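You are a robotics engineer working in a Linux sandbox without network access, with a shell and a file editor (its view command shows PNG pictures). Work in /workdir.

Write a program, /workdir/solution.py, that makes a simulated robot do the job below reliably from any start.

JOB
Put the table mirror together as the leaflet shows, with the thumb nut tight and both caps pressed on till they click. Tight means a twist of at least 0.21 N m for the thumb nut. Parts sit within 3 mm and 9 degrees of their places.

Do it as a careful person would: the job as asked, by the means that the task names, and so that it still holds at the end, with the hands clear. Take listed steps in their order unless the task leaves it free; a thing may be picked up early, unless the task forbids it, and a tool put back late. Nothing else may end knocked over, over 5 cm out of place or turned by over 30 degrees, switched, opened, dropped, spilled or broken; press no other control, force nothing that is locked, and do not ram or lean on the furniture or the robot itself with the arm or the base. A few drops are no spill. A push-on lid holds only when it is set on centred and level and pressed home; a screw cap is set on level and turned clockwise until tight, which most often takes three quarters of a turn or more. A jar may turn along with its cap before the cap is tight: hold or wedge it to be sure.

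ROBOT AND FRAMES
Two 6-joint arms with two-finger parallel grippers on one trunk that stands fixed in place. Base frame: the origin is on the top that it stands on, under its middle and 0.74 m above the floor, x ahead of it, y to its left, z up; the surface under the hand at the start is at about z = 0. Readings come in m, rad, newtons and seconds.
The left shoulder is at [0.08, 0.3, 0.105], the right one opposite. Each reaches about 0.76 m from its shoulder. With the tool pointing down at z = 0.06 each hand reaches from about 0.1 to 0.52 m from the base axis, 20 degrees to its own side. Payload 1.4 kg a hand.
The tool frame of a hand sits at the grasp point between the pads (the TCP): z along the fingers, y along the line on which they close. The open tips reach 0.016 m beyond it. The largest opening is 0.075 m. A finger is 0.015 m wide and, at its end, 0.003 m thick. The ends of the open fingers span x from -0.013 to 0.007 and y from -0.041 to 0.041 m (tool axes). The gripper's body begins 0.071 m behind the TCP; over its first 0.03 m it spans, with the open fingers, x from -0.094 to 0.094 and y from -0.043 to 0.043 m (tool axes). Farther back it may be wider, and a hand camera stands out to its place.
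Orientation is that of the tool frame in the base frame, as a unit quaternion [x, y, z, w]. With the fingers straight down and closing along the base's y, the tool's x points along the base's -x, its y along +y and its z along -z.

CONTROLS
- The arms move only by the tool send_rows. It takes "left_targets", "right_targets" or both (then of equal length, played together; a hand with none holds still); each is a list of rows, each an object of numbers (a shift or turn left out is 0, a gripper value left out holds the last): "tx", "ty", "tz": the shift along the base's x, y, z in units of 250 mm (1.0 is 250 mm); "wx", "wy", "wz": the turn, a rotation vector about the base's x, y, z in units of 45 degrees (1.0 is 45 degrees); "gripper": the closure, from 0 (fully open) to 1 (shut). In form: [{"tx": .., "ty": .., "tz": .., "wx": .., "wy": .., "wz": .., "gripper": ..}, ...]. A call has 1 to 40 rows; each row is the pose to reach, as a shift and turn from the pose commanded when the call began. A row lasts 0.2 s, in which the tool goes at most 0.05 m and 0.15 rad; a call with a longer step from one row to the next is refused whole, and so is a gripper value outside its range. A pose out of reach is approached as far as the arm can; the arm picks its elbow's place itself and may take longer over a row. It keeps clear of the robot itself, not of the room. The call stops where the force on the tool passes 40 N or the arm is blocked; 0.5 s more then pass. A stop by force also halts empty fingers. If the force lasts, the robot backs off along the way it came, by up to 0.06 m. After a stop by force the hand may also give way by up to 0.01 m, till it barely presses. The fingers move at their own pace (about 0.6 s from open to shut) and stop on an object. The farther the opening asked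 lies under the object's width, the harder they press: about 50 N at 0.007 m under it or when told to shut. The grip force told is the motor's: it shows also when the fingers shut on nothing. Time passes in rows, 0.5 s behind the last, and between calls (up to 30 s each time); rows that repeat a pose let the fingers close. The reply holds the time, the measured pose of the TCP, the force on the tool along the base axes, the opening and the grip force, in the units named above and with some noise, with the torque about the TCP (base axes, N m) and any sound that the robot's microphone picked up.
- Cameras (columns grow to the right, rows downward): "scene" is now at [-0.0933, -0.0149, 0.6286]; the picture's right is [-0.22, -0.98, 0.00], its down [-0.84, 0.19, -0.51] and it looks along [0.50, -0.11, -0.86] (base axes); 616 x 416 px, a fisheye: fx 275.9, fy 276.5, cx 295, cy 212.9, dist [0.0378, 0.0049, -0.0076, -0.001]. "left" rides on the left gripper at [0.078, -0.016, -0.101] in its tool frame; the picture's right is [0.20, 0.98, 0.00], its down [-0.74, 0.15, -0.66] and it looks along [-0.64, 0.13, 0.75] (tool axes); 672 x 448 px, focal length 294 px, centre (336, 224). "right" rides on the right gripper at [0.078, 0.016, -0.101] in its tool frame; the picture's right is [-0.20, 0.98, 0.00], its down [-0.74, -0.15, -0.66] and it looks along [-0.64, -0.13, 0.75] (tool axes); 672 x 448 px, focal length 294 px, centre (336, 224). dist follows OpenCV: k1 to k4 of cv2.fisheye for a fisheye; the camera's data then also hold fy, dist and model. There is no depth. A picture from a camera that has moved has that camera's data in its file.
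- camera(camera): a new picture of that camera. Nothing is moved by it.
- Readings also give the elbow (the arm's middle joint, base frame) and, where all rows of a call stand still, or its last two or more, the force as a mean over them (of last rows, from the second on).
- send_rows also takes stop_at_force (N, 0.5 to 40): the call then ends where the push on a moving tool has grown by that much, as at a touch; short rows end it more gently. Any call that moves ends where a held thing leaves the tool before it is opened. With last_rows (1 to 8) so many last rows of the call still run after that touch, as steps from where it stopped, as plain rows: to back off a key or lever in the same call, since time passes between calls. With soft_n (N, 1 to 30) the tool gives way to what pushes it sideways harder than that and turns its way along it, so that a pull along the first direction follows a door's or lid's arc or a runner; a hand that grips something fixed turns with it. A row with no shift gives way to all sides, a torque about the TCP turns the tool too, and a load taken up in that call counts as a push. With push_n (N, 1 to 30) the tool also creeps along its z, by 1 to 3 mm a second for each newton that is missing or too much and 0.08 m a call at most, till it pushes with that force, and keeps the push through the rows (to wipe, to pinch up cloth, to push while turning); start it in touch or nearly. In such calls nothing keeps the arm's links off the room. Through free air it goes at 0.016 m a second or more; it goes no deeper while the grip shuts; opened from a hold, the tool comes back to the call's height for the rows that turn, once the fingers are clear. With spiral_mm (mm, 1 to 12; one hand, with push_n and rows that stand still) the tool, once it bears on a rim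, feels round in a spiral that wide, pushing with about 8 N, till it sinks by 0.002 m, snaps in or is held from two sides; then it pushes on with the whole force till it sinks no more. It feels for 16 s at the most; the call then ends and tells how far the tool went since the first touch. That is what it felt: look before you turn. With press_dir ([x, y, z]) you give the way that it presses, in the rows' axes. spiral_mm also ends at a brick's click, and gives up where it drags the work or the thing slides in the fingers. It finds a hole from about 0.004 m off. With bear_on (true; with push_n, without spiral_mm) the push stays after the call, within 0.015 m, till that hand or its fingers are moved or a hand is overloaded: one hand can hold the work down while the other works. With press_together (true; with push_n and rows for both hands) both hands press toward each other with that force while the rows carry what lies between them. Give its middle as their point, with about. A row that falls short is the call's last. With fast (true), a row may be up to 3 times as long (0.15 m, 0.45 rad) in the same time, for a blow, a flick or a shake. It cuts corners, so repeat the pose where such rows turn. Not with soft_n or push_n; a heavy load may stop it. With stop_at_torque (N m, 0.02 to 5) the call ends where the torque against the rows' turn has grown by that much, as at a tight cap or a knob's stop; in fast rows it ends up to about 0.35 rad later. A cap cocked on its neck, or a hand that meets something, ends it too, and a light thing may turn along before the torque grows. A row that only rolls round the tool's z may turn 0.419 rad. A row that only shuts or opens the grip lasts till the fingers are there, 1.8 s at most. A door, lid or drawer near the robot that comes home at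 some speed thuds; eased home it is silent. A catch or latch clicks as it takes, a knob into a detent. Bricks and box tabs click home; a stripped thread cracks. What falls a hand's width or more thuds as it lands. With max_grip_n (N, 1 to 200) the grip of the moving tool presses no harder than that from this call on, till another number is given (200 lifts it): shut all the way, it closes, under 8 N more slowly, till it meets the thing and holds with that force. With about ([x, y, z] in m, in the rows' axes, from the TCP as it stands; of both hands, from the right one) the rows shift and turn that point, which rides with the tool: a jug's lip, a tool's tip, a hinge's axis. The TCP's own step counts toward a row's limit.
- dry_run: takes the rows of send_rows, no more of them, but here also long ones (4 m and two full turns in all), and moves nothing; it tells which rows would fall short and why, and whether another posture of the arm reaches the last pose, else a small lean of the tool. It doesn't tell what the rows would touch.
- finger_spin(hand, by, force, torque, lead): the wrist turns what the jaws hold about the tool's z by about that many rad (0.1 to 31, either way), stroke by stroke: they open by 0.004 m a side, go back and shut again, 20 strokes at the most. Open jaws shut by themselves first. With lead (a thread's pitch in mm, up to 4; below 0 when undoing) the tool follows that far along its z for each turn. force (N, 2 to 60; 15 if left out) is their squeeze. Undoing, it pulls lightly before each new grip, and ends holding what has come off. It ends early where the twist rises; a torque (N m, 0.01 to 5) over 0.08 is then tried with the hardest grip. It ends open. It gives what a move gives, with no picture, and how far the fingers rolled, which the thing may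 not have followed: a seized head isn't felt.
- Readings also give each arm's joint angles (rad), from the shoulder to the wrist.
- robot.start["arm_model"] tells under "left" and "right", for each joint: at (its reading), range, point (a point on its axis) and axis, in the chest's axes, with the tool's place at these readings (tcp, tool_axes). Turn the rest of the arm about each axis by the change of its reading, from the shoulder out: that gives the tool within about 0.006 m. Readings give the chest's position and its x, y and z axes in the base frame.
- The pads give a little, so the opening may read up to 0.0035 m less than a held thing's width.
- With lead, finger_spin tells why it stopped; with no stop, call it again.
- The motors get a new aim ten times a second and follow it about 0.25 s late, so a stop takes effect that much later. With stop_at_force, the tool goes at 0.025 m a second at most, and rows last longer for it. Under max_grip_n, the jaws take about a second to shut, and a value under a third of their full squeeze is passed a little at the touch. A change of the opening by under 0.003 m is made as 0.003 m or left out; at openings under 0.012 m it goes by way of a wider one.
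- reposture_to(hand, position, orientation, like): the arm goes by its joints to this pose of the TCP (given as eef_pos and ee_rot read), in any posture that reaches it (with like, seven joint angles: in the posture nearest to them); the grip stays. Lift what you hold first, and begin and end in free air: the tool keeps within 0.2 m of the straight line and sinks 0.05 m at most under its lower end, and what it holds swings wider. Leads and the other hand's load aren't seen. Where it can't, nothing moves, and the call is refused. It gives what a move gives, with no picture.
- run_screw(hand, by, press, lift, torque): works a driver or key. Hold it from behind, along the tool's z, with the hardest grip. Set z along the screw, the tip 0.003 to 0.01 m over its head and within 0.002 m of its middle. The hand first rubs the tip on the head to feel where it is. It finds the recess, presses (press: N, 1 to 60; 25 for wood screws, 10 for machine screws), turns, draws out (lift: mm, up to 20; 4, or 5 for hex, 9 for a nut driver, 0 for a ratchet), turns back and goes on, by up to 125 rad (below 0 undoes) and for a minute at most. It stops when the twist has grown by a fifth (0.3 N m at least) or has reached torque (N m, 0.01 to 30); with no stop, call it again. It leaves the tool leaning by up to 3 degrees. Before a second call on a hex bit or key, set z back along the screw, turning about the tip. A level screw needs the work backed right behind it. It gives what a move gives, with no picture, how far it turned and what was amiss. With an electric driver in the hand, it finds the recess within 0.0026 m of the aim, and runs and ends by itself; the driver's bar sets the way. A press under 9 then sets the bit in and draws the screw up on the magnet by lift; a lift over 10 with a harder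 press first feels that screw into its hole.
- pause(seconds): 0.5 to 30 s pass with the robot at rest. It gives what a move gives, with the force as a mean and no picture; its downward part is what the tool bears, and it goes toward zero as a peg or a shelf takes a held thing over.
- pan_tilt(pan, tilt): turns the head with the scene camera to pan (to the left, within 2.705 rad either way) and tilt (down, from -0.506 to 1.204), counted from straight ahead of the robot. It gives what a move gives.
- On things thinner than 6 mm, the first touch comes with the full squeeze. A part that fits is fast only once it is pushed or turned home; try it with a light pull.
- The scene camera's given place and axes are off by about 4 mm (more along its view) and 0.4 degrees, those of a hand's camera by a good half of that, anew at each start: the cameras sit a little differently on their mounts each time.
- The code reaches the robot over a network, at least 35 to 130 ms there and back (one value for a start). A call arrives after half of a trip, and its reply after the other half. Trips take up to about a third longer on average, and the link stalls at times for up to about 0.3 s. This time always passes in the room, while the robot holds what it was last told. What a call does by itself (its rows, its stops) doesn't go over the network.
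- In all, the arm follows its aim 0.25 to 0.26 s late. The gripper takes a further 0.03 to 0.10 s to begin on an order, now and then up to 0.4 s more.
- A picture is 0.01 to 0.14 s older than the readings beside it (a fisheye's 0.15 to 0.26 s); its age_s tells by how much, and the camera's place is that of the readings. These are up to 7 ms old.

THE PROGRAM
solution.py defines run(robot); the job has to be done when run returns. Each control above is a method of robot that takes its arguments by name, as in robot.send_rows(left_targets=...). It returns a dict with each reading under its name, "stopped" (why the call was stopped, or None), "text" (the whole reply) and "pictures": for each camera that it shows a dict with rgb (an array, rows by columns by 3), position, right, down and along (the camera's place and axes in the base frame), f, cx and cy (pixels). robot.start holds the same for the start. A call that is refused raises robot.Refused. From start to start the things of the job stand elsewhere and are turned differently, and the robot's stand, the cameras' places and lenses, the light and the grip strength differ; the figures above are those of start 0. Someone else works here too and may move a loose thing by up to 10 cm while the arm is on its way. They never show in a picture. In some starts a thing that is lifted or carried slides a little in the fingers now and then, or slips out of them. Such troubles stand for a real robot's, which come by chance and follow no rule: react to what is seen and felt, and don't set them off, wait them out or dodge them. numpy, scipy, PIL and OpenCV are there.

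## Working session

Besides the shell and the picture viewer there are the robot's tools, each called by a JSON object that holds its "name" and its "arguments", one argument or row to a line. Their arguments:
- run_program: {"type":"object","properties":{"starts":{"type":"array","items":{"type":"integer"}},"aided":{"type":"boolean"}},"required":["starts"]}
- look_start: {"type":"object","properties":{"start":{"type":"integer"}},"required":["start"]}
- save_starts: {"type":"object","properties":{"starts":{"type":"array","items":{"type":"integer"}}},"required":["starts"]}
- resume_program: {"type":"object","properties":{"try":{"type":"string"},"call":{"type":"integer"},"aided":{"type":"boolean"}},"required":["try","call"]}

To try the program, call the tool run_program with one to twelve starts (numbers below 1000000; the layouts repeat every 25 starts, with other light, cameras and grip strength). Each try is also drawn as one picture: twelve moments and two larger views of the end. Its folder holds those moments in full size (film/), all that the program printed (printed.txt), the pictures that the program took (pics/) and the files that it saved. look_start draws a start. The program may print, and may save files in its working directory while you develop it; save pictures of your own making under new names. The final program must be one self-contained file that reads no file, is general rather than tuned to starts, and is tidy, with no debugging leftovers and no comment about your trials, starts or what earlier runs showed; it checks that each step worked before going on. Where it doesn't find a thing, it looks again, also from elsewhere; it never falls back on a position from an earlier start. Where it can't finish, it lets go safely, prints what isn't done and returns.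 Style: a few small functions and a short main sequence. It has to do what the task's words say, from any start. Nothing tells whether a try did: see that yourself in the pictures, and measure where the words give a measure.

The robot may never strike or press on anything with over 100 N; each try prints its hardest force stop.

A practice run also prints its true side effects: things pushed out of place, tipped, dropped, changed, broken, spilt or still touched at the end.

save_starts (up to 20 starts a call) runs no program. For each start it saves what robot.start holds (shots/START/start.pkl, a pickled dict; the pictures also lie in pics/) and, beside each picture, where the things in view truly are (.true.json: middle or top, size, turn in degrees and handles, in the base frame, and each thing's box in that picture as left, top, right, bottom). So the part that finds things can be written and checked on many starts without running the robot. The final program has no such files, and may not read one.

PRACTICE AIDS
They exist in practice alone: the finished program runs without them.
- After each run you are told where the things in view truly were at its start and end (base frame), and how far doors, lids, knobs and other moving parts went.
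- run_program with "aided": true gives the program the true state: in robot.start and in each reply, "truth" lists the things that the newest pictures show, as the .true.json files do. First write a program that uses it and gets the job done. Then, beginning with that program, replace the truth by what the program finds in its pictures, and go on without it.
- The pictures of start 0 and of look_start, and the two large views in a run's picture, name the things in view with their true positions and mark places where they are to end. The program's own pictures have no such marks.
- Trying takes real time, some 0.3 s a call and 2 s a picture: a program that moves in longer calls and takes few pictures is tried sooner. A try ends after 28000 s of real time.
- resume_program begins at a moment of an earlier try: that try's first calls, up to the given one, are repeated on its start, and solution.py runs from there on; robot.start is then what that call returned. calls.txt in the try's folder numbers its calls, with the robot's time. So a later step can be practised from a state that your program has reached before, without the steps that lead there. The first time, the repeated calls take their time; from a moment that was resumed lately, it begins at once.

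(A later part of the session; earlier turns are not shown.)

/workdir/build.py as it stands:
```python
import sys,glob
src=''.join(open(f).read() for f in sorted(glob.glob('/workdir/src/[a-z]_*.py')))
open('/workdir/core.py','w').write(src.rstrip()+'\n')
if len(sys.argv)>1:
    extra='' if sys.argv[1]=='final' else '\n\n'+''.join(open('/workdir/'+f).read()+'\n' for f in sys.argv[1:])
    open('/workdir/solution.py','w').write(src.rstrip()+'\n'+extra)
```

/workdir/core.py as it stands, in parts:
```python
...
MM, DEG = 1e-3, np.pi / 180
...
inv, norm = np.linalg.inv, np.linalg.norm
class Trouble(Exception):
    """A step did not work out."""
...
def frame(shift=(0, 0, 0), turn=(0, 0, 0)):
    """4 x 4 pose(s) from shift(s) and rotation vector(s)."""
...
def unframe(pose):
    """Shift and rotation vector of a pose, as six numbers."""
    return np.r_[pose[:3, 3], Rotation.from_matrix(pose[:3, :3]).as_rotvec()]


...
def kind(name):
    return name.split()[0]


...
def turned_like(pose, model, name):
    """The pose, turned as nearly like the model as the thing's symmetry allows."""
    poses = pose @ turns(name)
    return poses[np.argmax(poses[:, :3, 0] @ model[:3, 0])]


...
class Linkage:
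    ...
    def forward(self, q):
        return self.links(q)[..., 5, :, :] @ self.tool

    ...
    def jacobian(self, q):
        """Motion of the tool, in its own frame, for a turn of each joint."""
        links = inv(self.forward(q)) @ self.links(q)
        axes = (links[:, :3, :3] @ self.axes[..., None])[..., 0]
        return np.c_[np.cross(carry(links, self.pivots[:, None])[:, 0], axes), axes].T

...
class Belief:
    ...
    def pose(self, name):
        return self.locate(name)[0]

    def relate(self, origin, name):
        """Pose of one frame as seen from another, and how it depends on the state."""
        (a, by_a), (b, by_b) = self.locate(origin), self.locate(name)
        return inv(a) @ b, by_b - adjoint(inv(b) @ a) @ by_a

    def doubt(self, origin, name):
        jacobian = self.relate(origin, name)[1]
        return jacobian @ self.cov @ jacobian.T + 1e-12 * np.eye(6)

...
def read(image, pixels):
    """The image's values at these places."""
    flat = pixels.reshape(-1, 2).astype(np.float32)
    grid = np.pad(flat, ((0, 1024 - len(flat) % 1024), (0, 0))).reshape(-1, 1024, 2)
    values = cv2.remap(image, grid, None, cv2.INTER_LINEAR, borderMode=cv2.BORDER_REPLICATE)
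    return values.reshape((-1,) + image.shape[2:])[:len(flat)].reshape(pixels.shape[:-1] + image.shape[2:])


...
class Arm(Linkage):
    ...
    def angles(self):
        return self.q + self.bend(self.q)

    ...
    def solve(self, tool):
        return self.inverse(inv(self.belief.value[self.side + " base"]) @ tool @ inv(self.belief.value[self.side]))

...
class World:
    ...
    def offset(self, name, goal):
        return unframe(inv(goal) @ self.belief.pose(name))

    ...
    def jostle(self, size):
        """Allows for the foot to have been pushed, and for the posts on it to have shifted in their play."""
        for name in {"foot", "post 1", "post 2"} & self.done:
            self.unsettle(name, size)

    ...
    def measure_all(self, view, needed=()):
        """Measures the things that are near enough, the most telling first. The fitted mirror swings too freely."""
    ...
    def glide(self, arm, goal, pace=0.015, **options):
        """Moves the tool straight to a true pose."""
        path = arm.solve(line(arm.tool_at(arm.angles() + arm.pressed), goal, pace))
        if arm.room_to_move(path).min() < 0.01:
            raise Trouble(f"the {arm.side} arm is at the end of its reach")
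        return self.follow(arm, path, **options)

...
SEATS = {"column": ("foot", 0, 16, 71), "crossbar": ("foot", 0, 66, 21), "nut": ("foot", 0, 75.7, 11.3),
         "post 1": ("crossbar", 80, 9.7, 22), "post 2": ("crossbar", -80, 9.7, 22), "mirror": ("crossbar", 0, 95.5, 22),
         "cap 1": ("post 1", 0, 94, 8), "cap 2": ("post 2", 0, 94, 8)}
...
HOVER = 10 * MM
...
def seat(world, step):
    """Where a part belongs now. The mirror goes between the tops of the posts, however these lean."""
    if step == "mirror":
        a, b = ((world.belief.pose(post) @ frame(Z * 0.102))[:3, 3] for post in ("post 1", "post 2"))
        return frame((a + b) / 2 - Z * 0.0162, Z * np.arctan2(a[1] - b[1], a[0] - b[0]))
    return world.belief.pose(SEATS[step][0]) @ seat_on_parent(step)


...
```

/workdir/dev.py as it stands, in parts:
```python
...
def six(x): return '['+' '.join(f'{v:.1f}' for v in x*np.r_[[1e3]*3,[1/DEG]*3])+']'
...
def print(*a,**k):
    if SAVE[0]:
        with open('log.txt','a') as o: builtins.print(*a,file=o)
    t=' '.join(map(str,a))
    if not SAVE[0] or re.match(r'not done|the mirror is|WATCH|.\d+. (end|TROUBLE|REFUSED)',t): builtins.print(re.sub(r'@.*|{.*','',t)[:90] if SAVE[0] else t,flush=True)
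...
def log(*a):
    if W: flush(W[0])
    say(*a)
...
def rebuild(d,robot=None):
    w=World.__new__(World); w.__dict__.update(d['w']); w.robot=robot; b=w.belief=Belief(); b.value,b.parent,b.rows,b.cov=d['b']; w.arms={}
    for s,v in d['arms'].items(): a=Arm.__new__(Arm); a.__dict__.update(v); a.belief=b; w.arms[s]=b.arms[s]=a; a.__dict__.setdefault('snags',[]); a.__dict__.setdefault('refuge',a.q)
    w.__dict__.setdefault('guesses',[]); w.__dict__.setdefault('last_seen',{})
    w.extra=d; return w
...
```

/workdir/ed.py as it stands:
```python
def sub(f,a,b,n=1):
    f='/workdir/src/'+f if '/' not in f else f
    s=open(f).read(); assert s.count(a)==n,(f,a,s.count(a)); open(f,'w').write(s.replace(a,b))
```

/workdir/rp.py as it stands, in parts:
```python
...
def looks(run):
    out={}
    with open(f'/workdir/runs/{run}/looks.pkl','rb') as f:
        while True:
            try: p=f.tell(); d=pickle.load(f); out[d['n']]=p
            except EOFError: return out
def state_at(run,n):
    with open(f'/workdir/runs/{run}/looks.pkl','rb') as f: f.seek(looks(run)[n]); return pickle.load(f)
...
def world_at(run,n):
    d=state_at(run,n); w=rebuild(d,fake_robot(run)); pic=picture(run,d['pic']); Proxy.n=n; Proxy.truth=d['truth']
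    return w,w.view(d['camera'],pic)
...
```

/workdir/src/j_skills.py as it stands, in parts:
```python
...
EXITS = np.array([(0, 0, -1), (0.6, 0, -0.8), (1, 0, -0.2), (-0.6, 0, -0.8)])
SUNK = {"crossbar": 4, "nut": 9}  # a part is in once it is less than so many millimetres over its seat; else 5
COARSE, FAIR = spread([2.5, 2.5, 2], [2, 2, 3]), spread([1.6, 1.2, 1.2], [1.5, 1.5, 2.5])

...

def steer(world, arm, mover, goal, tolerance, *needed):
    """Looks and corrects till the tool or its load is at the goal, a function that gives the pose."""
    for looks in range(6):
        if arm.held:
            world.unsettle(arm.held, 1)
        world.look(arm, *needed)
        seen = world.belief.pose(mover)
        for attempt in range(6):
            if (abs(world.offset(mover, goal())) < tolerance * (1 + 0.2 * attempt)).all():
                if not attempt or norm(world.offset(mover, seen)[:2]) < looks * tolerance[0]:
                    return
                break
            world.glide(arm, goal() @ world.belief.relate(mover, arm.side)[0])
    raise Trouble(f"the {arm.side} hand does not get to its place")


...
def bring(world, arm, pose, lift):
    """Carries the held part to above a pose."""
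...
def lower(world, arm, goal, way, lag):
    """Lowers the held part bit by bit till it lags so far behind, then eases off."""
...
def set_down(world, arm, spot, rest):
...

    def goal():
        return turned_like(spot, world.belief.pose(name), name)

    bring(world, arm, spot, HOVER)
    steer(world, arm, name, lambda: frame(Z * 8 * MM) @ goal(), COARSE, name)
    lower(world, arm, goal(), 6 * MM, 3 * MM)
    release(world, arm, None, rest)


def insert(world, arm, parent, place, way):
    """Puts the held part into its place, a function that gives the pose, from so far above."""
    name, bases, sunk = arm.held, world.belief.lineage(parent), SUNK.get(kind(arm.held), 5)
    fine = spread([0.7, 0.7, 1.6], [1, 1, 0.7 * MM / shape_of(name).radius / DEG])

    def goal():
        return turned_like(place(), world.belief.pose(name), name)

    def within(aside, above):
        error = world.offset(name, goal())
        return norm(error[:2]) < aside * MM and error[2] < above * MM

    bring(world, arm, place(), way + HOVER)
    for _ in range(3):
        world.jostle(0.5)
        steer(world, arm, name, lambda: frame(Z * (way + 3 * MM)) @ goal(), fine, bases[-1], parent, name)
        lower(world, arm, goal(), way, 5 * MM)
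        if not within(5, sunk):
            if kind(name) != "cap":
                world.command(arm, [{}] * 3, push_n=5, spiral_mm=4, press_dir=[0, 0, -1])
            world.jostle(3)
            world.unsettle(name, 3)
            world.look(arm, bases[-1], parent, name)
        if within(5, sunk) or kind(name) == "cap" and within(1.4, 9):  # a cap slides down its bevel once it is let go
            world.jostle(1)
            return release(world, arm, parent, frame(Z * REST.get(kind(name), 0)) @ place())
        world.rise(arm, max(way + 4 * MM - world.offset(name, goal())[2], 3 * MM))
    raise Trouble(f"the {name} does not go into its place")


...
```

View /tmp/b.png

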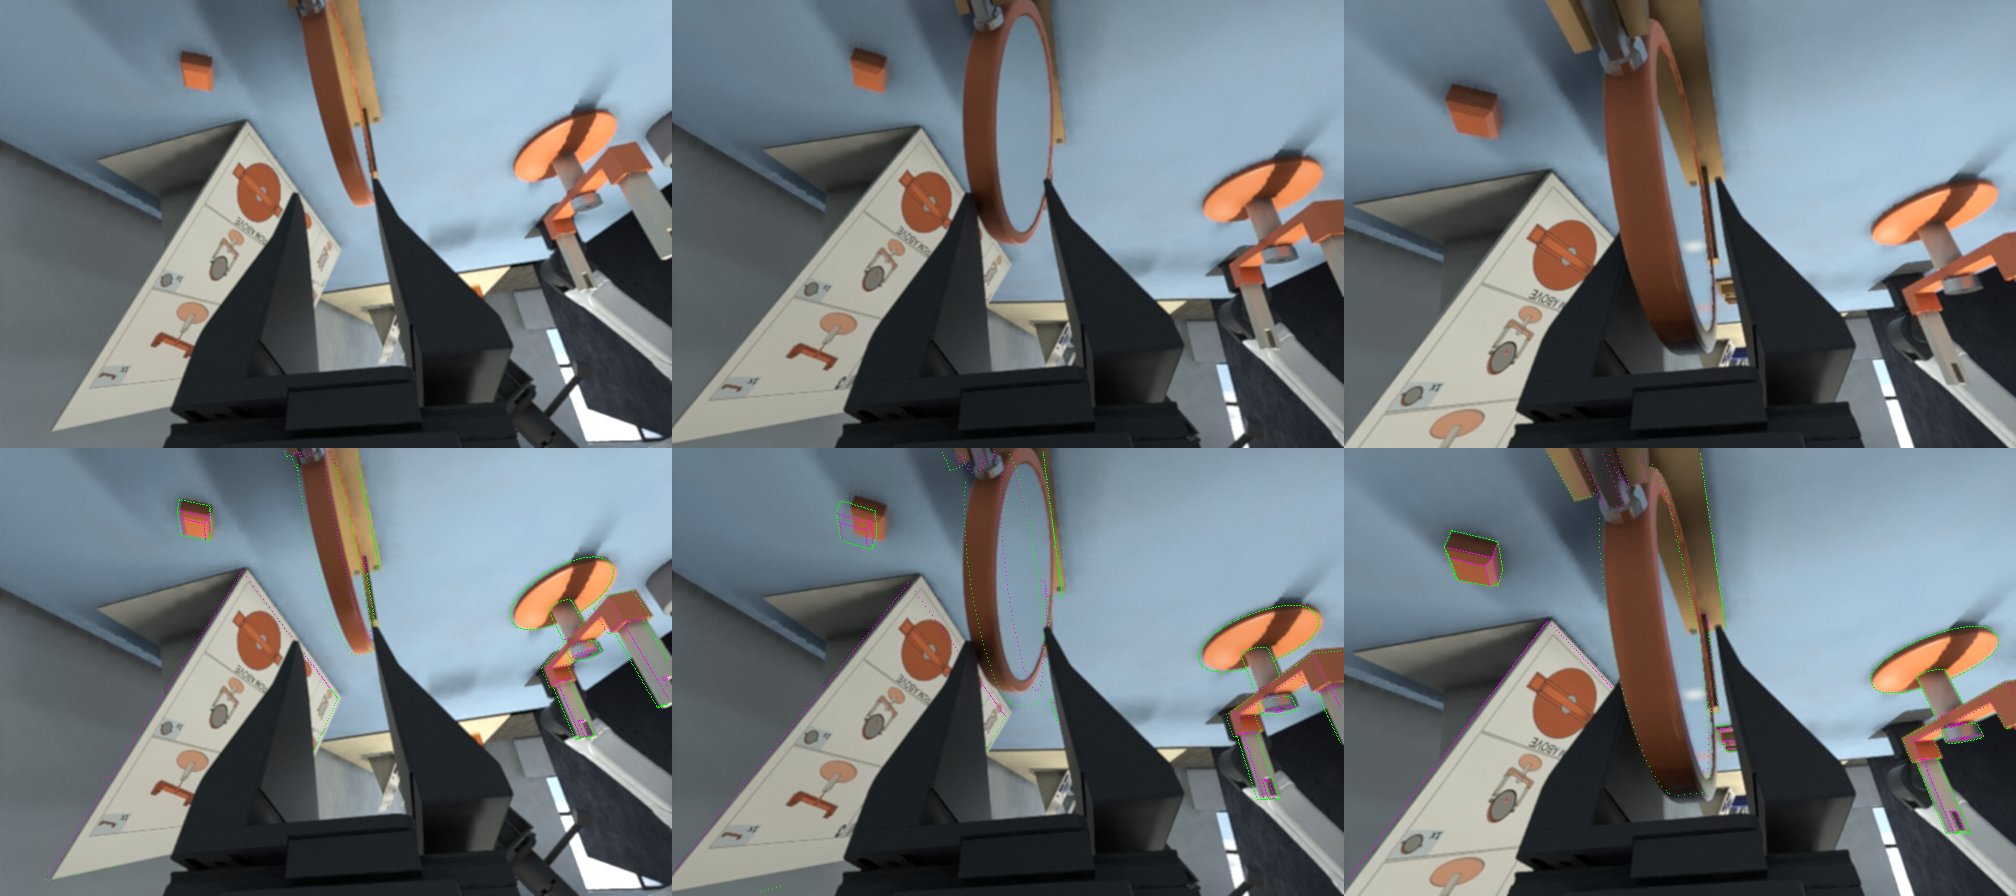

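View /tmp/a.png

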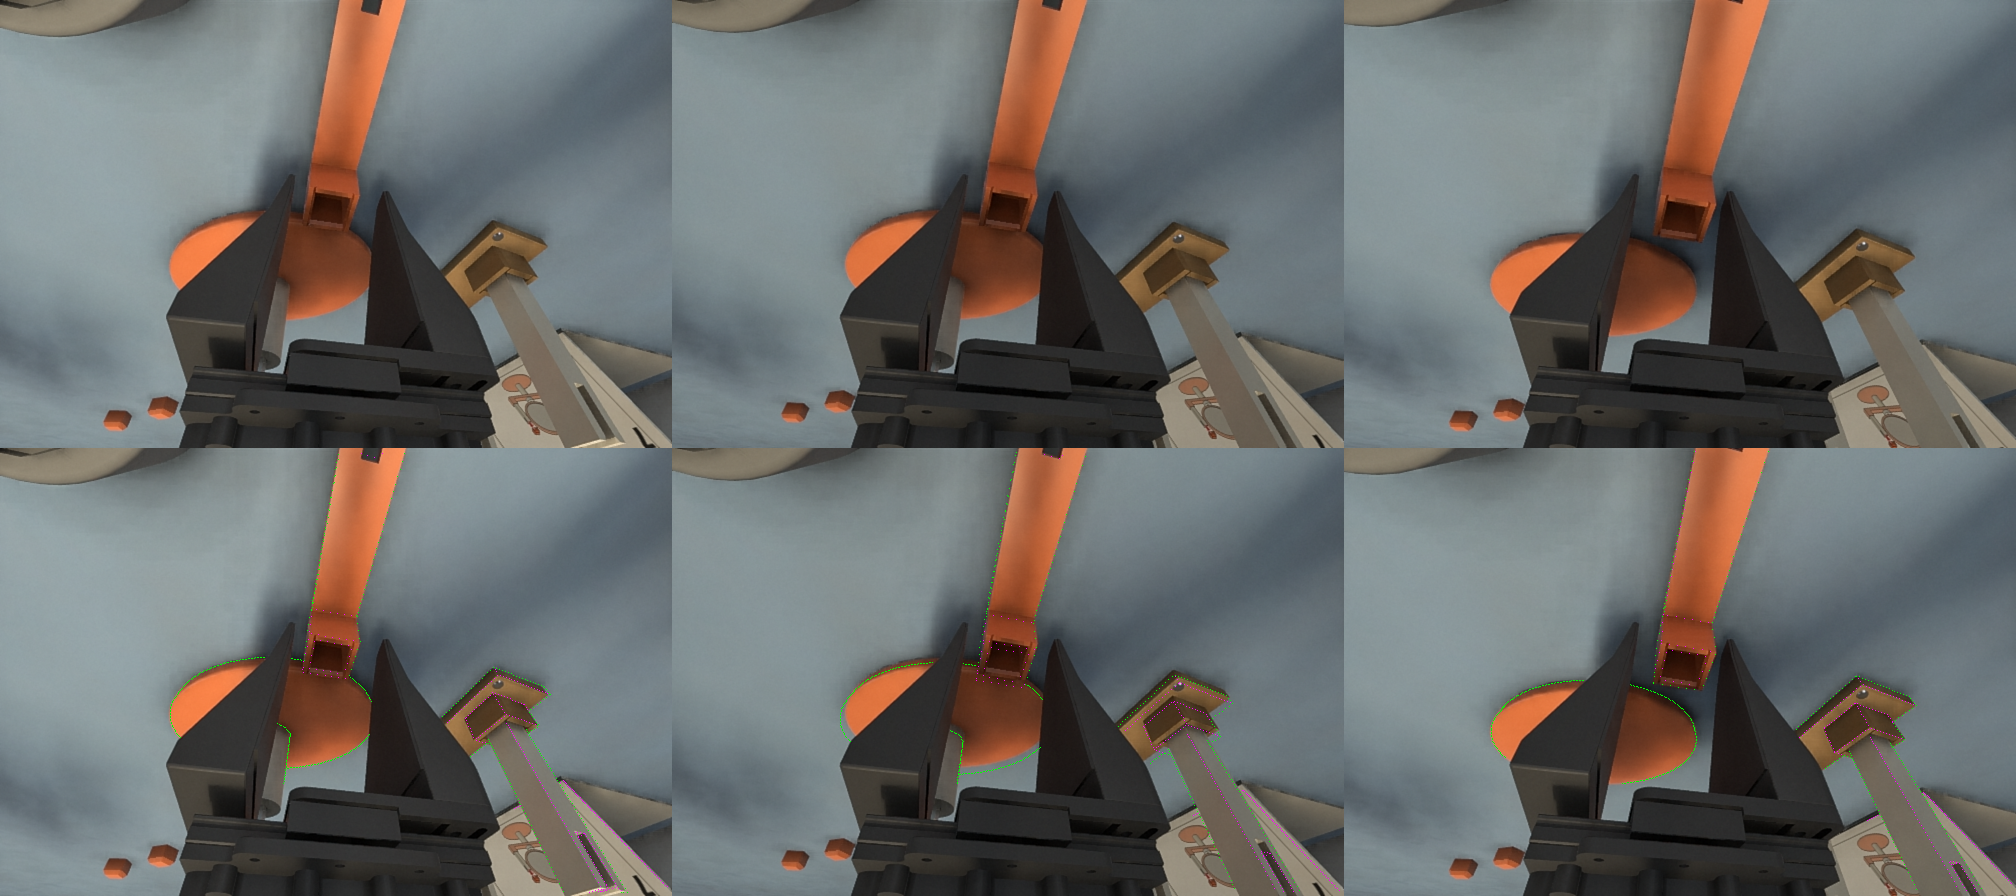

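```bash
cd /workdir && export OMP_NUM_THREADS=1 && cat > t_w.py <<'E'
from rp import *
import glob,collections
C=collections.Counter()
for d in sorted(glob.glob('runs/03[03]_*')):
    L=open(d+'/log.txt').read().split('\n'); run=d[5:]
    for i,l in enumerate(L):
        m=re.match(r'\[(\d+)\] steered (.*?) \[.* (\d+) calls',l)
        if not m: continue
        n=int(m[1]); n0=n-int(m[3]); ls=[k for k in looks(run) if n0<k<=n]+[n+1]
        for a,b in zip(ls,ls[1:]):
            g=b-a-1; C[g]+=1
            if g>=4 and b<=n:
                w0=rebuild(state_at(run,a)); w1=rebuild(state_at(run,b)); s=state_at(run,a)['camera']
                d0=w1.arms[s].forward(w1.arms[s].q)[:3,3]-w0.arms[s].forward(w0.arms[s].q)[:3,3]
                builtins.print(run,a,g,m[2],(d0*1e3).round(1))
builtins.print(sorted(C.items()))
E
timeout 500 python t_w.py; tail -n +9 /tmp/mock1.txt | cut -c1-200
```

```text
030_start225 116 4 right [ 0.8 -4.6  0.1]
030_start226 340 6 post 2 [ -3.2   2.6 -16. ]
030_start226 521 6 left [-0.2 -0.2 -0.7]
030_start226 528 6 left [-0.5  0.2 -0.7]
030_start226 535 6 left [-0.3  0.1 -0.7]
030_start226 542 6 left [-0.3  0.4 -0.8]
030_start226 549 6 left [-4.1 -2.4 -6.4]
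030_start228 89 6 column [ -0.4  -0.1 -23.5]
030_start228 296 4 post 2 [  4.3   1.8 -25.6]
030_start235 82 6 column [ -3.4  -0.3 -26.9]
030_start235 161 5 nut [ 1.3 -3.3  5. ]
030_start235 295 6 right [-0.5  1.1  0.5]
030_start235 359 4 mirror [ 0.   0.5 -1. ]
030_start238 89 4 column [-1.6  3.8  6. ]
030_start238 125 5 crossbar [ -2.4   0.4 -22.2]
030_start238 328 5 right [5.7 5.7 4.3]
030_start238 366 4 cap 1 [1.5 1.3 0.1]
030_start242 118 4 crossbar [ -0.2   1.4 -23.2]
030_start242 140 4 right [1.4 0.3 2.9]
030_start242 341 4 right [-0.6 -0.4 -1.8]
030_start243 321 4 left [2.1 1.4 0.8]
030_start243 357 4 cap 1 [ -0.3   1.7 -23.2]
030_start246 72 4 right [ 0.3 -3.4 -1.8]
030_start246 155 4 nut [-0.7 -0.8  2.4]
030_start246 315 4 post 1 [ 2.5 -1.  10.9]
030_start246 348 4 post 1 [ 4.  -2.   7.6]
030_start246 353 4 post 1 [ 2.2 -0.2  1.5]
030_start246 393 4 post 1 [0.9 1.  1.6]
030_start246 412 5 post 1 [ 4.  -1.4  9.5]
030_start246 444 4 post 1 [ 3.3 -1.8 10.6]
030_start246 484 6 post 1 [2.4 2.2 1.7]
030_start246 491 5 post 1 [ 0.1 -1.7  1.1]
030_start248 84 4 column [  1.1   3.9 -25.5]
030_start248 349 4 cap 1 [  1.6  -0.7 -31.8]
030_start249 85 4 column [  1.4  -0.3 -20.3]
033_start251 324 5 post 2 [  0.7  -1.1 -26.8]
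033_start254 78 4 column [ 0.4  0.7 -2.5]
033_start254 290 4 post 1 [ -0.9  -3.9 -25.2]
033_start254 337 4 mirror [  0.2   1.7 -20.3]
033_start256 289 4 post 1 [  0.3  -2.3 -24.2]
033_start256 294 4 post 1 [-2.1  0.7 -2.4]
033_start257 82 5 column [  2.5   3.3 -25.2]
033_start257 260 4 right [ 0.9 -2.2 -0.3]
033_start257 265 4 right [-2.  -1.4 -5.4]
033_start257 434 4 cap 2 [-0.3  0.7 -0.3]
033_start258 76 4 column [-0.   0.9  1.8]
033_start258 281 4 post 1 [  4.5   2.6 -24.7]
033_start259 142 5 nut [ -1.6  -1.9 -20. ]
033_start259 501 4 cap 2 [  2.6   3.3 -22.6]
033_start260 81 4 column [ -1.4  -1.4 -26.2]
033_start260 270 4 post 1 [ -0.2  -0.1 -27. ]
033_start260 275 4 post 1 [-3.   0.8 -0.9]
033_start260 344 4 mirror [1.8 0.8 6.3]
033_start260 360 4 mirror [3.4 5.4 1. ]
033_start260 436 4 cap 2 [  0.8  -0.2 -11.4]
033_start262 118 4 crossbar [-1.8  0.1 -0.6]
033_start262 376 4 post 2 [1.  0.3 0.3]
033_start262 395 5 right [ 0.8  0.4 -4.7]
033_start262 477 4 cap 2 [  3.5  -0.6 -25.9]
033_start264 381 5 right [-3.9 -1.  -4.1]
033_start264 404 6 right [3.  0.5 1.5]
033_start266 401 4 left [-1.2 -1.7 -4.9]
033_start271 85 4 column [-1.4  0.7  3. ]
033_start271 131 4 crossbar [ -1.6  -0.2 -24.3]
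033_start271 167 4 nut [-4.2  0.2  2.4]
033_start271 318 5 post 1 [ -1.4  -0.1 -30.8]
[(0, 466), (1, 406), (2, 218), (3, 85), (4, 49), (5, 12), (6, 11)]
8 26s 408 MB 9 193 [220 -40  90] 17.5 17.5|foo0|stay 16.1 16.1|col15|cro12|nut0|nut0|stay 11.6 11.6|pos115|pos225|stay 8.0 8.0|mir25|cap130|out|cap230|out
9 33s 408 MB 9 203 [180 -20  90] 19.9 19.9|foo0|stay 18.7 18.7|col15|cro12|nut0|nut0|stay 14.1 14.1|pos115|pos225|stay 10.7 10.7|mir25|cap115|halfway|cap122|out|cap230|out
10 25s 408 MB 9 193 [ 220  -60 -120] 32.3 20.6|foo0|stay 19.3 19.3|col30|cro-30|nut0|nut0|stay 12.2 12.2|pos125|pos215|stay 8.7 8.7|no free way to the mirror|stay 8.7 8.7|mir15|cap130|out|cap245|out
11 24s 408 MB 9 192 [140  20  90] 21.0 21.0|foo0|stay 19.7 19.7|col15|cro20|nut0|nut0|stay 10.8 10.8|pos115|pos215|stay 7.5 7.5|mir25|cap130|out|cap222|out
```

```bash
cd /workdir && export OMP_NUM_THREADS=1 && cat > t_x2.py <<'E'
from rp import *
import glob
for d in sorted(glob.glob('runs/03[03]_*')):
    L=open(d+'/log.txt').read().split('\n'); run=d[5:]
    for i,l in enumerate(L):
        m=re.match(r'\[(\d+)\] lowered (cap .) \[(.*)\]',l)
        if not m or float(m[3].split()[2])<4.9: continue
        n=int(m[1])+1; name=m[2]
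        if n not in looks(run): continue
        w,v=world_at(run,n); w.measure_all(v,['foot',SEATS[name][0],name])
        s=seat(w,name); e=unframe(inv(s)@turned_like(w.belief.pose(name),s,name))
        dd=np.sqrt(np.diag(w.belief.doubt(SEATS[name][0],name)))
        builtins.print(run,n,m[3].split()[2],six(e),'sd',six(dd),'|',L[i+3][:60] if 'released' in L[i+3] else '')
E
timeout 500 python t_x2.py
```

```text
030_start238 455 9.2 [-0.3 -0.3 9.6 0.7 -0.8 0.1] sd [1.3 0.2 0.8 0.4 1.0 0.8] | 
030_start248 360 9.6 [5.2 3.1 7.9 1.4 -0.3 -1.9] sd [0.3 1.4 0.9 0.9 0.4 0.8] | 
033_start251 476 7.5 [0.7 -0.1 7.5 -1.6 -1.8 -0.8] sd [0.3 1.5 1.2 1.1 0.4 0.8] | [479] released cap 2 post 2 [-0.5 0.0 -0.2 0.5 -0.4 0.2]
033_start256 402 8.7 [-0.4 -0.2 6.7 2.2 11.8 -3.8] sd [1.7 0.2 0.5 0.7 1.0 1.0] | [405] released cap 1 post 1 [2.0 -1.4 2.4 0.9 21.2 2.3]
033_start257 379 9.2 [0.8 -1.1 9.1 0.2 -0.6 -1.0] sd [1.1 0.2 0.9 0.5 1.0 0.8] | 
033_start257 445 6.5 [1.0 0.3 5.9 1.4 2.2 2.7] sd [1.5 0.2 1.3 0.4 1.2 0.8] | [448] released cap 2 post 2 [-2.1 -0.8 0.8 0.1 -0.4 -0.6]
033_start259 461 8.6 [-0.0 0.5 8.2 -0.6 -1.8 4.5] sd [0.3 1.5 1.2 1.0 0.4 0.7] | [464] released cap 2 post 2 [2.8 0.5 1.0 -1.2 20.4 3.0]
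033_start259 510 10.0 [1.1 0.5 9.7 -0.8 -1.2 0.4] sd [0.3 1.1 0.9 0.9 0.4 1.0] | 
033_start259 522 9.1 [0.2 0.2 9.2 -1.4 -1.5 4.5] sd [0.2 1.2 1.0 0.9 0.4 0.7] | 
033_start260 392 9.1 [0.5 -0.0 8.6 0.3 -1.9 -1.0] sd [0.2 1.1 0.9 0.9 0.4 0.8] | [395] released cap 1 post 1 [0.8 -0.5 0.1 0.6 0.7 0.1]
033_start260 449 5.0 [0.5 -0.0 4.9 1.3 -0.4 0.1] sd [1.4 0.2 0.6 0.4 1.0 0.8] | [452] released cap 2 post 2 [-0.0 -0.5 -0.3 -0.5 1.8 2.2]
033_start262 486 9.4 [2.4 0.8 9.3 0.3 -2.2 0.6] sd [0.2 1.0 0.9 0.9 0.5 0.8] | 
033_start262 494 10.0 [2.1 -0.3 9.9 0.2 -0.9 -0.2] sd [0.2 1.0 0.9 0.9 0.4 0.8] | 
033_start267 514 9.3 [2.0 0.5 9.1 0.8 0.0 0.3] sd [1.4 0.2 0.4 0.4 1.3 0.8] | 
033_start267 526 9.2 [0.4 0.8 8.7 0.3 -0.2 0.3] sd [1.4 0.2 0.5 0.4 1.3 0.7] | [529] released cap 2 post 2 [1.6 -0.8 3.3 -1.7 20.9 -0.3]
033_start267 563 9.0 [-0.5 0.2 9.0 0.8 -0.6 0.1] sd [1.4 0.2 0.7 0.4 1.0 0.8] | 
033_start267 571 9.6 [0.5 1.3 9.5 1.4 -0.0 0.1] sd [1.3 0.2 0.7 0.4 1.0 0.8] | 
033_start267 580 9.2 [-0.2 0.6 9.0 2.0 -0.9 -0.4] sd [1.3 0.2 0.7 0.4 1.0 0.8] | 
```

```bash
cd /workdir && export OMP_NUM_THREADS=1 && python - <<'E'
from ed import sub
sub('j_skills.py','''SUNK = {"crossbar": 4, "nut": 9}  # a part is in once it is less than so many millimetres over its seat; else 5
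''','''SUNK = {"crossbar": 4, "nut": 9, "cap": 7.8}  # a part is in once it is less than so many mm over its seat; else 5
AIMS = {"cap": (-0.4, -1.8, 1.1, -3)}  # mm toward the mirror at each try: the way in which the camera judges worst
''')
sub('j_skills.py','''    def goal():
        return turned_like(place(), world.belief.pose(name), name)

    def within(aside, above):
        error = world.offset(name, goal())
        return norm(error[:2]) < aside * MM and error[2] < above * MM

    bring(world, arm, place(), way + HOVER)
    for _ in range(3):
        world.jostle(0.5)
        steer(world, arm, name, lambda: frame(Z * (way + 3 * MM)) @ goal(), fine, bases[-1], parent, name)
        lower(world, arm, goal(), way, 5 * MM)
        if not within(5, sunk):
''','''    def goal():
        return turned_like(place() @ frame(X * aim * MM), world.belief.pose(name), name)

    def is_in():
        error = world.offset(name, goal())
        return norm(error[:2]) < 6 * MM and error[2] < sunk * MM and norm(error[3:5]) < 8 * DEG

    bring(world, arm, place(), way + HOVER)
    for aim in AIMS.get(kind(name), (0, 0, 0)):
        world.jostle(0.5)
        steer(world, arm, name, lambda: frame(Z * (way + 3 * MM)) @ goal(), fine, bases[-1], parent, name)
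        lower(world, arm, goal(), way, 5 * MM)
        if not is_in():
''')
sub('j_skills.py','''        if within(5, sunk) or kind(name) == "cap" and within(1.4, 9):  # a cap slides down its bevel once it is let go
''','''        if is_in():
''')
sub('j_skills.py','''def steer(world, arm, mover, goal, tolerance, *needed):
    """Looks and corrects till the tool or its load is at the goal, a function that gives the pose."""
    for looks in range(6):
''','''def correct(world, arm, goal, strain):
    """Moves the tool a little. Gives how far such moves have added up in vain, and stops before that is a hard push."""
    before = norm(world.offset(arm.side, goal)[:3])
    world.glide(arm, goal)
    strain = (strain + arm.solve(goal) - arm.angles()) * (norm(world.offset(arm.side, goal)[:3]) > 0.75 * before)
    if norm(arm.jacobian(arm.q)[:3] @ strain) > 15 * MM:
        arm.pressed = strain
        arm.snags.append(arm.angles())
        raise Trouble(f"the {arm.side} hand is blocked")
    return strain


def steer(world, arm, mover, goal, tolerance, *needed):
    """Looks and corrects till the tool or its load is at the goal, a function that gives the pose."""
    strain = np.zeros(6)
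    for looks in range(6):
''')
sub('j_skills.py','''            world.glide(arm, goal() @ world.belief.relate(mover, arm.side)[0])
''','''            strain = correct(world, arm, goal() @ world.belief.relate(mover, arm.side)[0], strain)
''')
E
python build.py; grep -h "lowered \(col\|cro\|nut\|pos\|mir\)" runs/03[03]_*/log.txt | awk -F'[][]' '{split($4,a," "); r=sqrt(a[1]^2+a[2]^2); t=sqrt(a[4]^2+a[5]^2); if (r>4.5||t>3.5) print}' ; tail -n +13 /tmp/mock1.txt | cut -c1-200
```

```text
[368] lowered mirror [-6.7 1.1 18.4 0.4 3.1 -0.1]
[364] lowered mirror [7.5 -2.1 16.9 -1.0 -3.1 0.4]
12 27s 408 MB 9 202 [200 -60 -90] 24.0 23.8|foo0|stay 22.4 22.4|col15|cro12|nut43|halfway|nut0|nut0|stay 11.7 11.7|pos115|pos215|stay 8.5 8.5|mir35|cap130|out|cap222|out
13 30s 408 MB 9 200 [140 -40 -90] 20.1 20.1|foo0|stay 18.6 18.6|col15|cro12|nut0|nut0|stay 14.4 14.4|pos125|pos215|stay 11.2 11.2|mir40|cap130|out|cap215|halfway|cap222|out
14 34s 409 MB 9 216 [120 -60 -90] 23.1 23.1|foo0|stay 21.7 21.7|col15|cro12|nut0|nut0|stay 17.4 17.4|pos125|pos215|stay 14.0 14.0|mir45|cap130|out|cap245r13|halfway|cap222|out
```

```bash
cd /workdir && export OMP_NUM_THREADS=1 && timeout 300 python mock.py "[21]" | cut -c1-250; python build.py dev.py; tail -n +16 /tmp/mock1.txt | cut -c1-200; cat mock.py | head -80
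```

```text
21 23s 390 MB 9 193 [140  40  90] 18.3 18.3|foo0|stay 16.9 16.9|col15|cro12|nut0|nut0|stay 12.2 12.2|pos115|pos215|stay 8.9 8.9|mir25|cap145|out|cap222|out
15 27s 412 MB 9 200 [140 -40 -90] 19.9 19.9|foo0|stay 18.6 18.6|col15|cro12|nut0|nut0|stay 13.8 13.8|pos115|pos215|stay 10.7 10.7|mir35|cap130|out|cap215|halfway|cap222|out
"""kinematic dry run of the whole job on the known layouts"""
import sys,json,time,core
src=open('core.py').read()+open('dev.py').read(); exec(src)
from scipy.spatial import cKDTree
L=json.load(open('layouts.json')); VERB='v' in sys.argv[2:]
class Refused(Exception): pass
def clearance(w,arm,path,opening):
    poses=w.poses(arm.held); worst=(9,'')
    for n,T in poses.items():
        if n not in TREES: TREES[n]=cKDTree(shape_of(n).points)
        m,r=arm.balls(path); B=inv(T)
        d=(TREES[n].query(carry(B,m[:,4:].reshape(-1,3)))[0].reshape(len(path),-1)-r[4:]).min()
        worst=min(worst,(d,n))
    return worst
TREES={}
def follow(w,arm,path,opening=None,press=False,**o):
    path=np.array(path); Proxy.n+=1
    if arm.room_to_move(path).min()<0: NOTES.append('limit')
    c=clearance(w,arm,path,opening)
    if c[0]<0.001: NOTES.append(f'near {c[1]} {c[0]*1e3:.0f}')
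    q=path[-1]-arm.bend(path[-1])
    for _ in range(2): q=path[-1]-arm.bend(q)
    arm.q=q
    if opening is not None: arm.opening=opening
    if press and arm.opening==0: w.clicked=True
    stop='stop_at_torque' in o and w.offset('nut',seat(w,'nut'))[2]<1e-3
    return {'stopped':stop,arm.side+'_moment':[0,0,0.5*press*('nut' in w.belief.parent and w.belief.parent['nut']=='foot' and w.offset('nut',seat(w,'nut'))[2]<1e-3)]}
def grip(w,arm,opening):
    if opening==0:
        n=min(set(w.poses())-set(FIXED),key=lambda n:norm(carry(w.belief.pose(n),shape_of(n).points)-(w.belief.pose(arm.side)@PADS)[:3,3],axis=1).min()+0.02*(n in w.done or n not in STEPS[:len(w.done)+1]))
        if 'nut' in w.done and norm((w.belief.pose('nut')-w.belief.pose(arm.side))[:3,3])<0.03: n='nut'
        opening=WIDTH[kind(n)]*MM
    arm.opening=opening
World.follow=follow; World.grip=grip; World.look=lambda *a:None
World.command=lambda w,*a,**k:NOTES.append('spiral')
search=survey=lambda w:None
_say=say
def say(*a):
    if VERB: _say(*a)
    if a[0] in('TROUBLE','halfway','NO ROUTE, rising'): NOTES.append(a[-1] if len(a)<2 else a[0] if a[0]=='halfway' else a[1])
    if a[0]=='at': NOTES.append(short(a[1])+a[2].split()[1]+('r'+a[2].split()[3] if a[2].split()[3] not in('0','-0') else ''))
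    if a[0]=='steered' and 'cap' in a[1] and W0[0].belief.pose(a[1])[2,3]>0.1: NOTES.append('IN' if (inv(seat(W0[0],a[1]))@W0[0].belief.pose(W0[0].holder().side))[0,0]>0 else 'out')
    if a[0]=='site': NOTES.append((a[1] if isinstance(a[1],str) else str(np.r_[a[1][:2]*1e3,a[1][5]/DEG].round().astype(int)))+' '+a[-1])
def world_for(s):
    st=pickle.load(open(f'shots/{s}/start.pkl','rb'))
    class R: start=st
    R.Refused=Refused
    th=list(L[str(s)]); names=[t['name'] for t in th]
    if 'leaflet' not in names: th.append(dict(name='leaflet',centre=[0.61,-0.1,0],yaw=-90))
    if 'thumb nut' not in names: th.append(dict(name='nut',centre=[0.45,-0.35,0],yaw=0))
    if names.count('post cap')<2: th.append(dict(name='cap',centre=[0.514,-0.254,0] if s==9 else [0.48,-0.2,0],yaw=0))
    w=World(R); from_truth(w,th)
    for arm in w.arms.values(): follow(w,arm,[PARK])
    return w
NOTES=[]; W0=[]
if __name__=='__main__':
  for s in eval(sys.argv[1]):
    w=world_for(s); W0[:]=[w]; NOTES.clear(); t=time.time(); Proxy.n=0
    if not VERB: G['print']=lambda *a,**k:None
    assemble(w)
    try: w.park()
    except Trouble: pass
    G['print']=builtins.print; print(s,f'{time.time()-t:.0f}s',__import__('resource').getrusage(0).ru_maxrss>>10,'MB',len(w.done),Proxy.n,'|'.join(NOTES),flush=True)
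```

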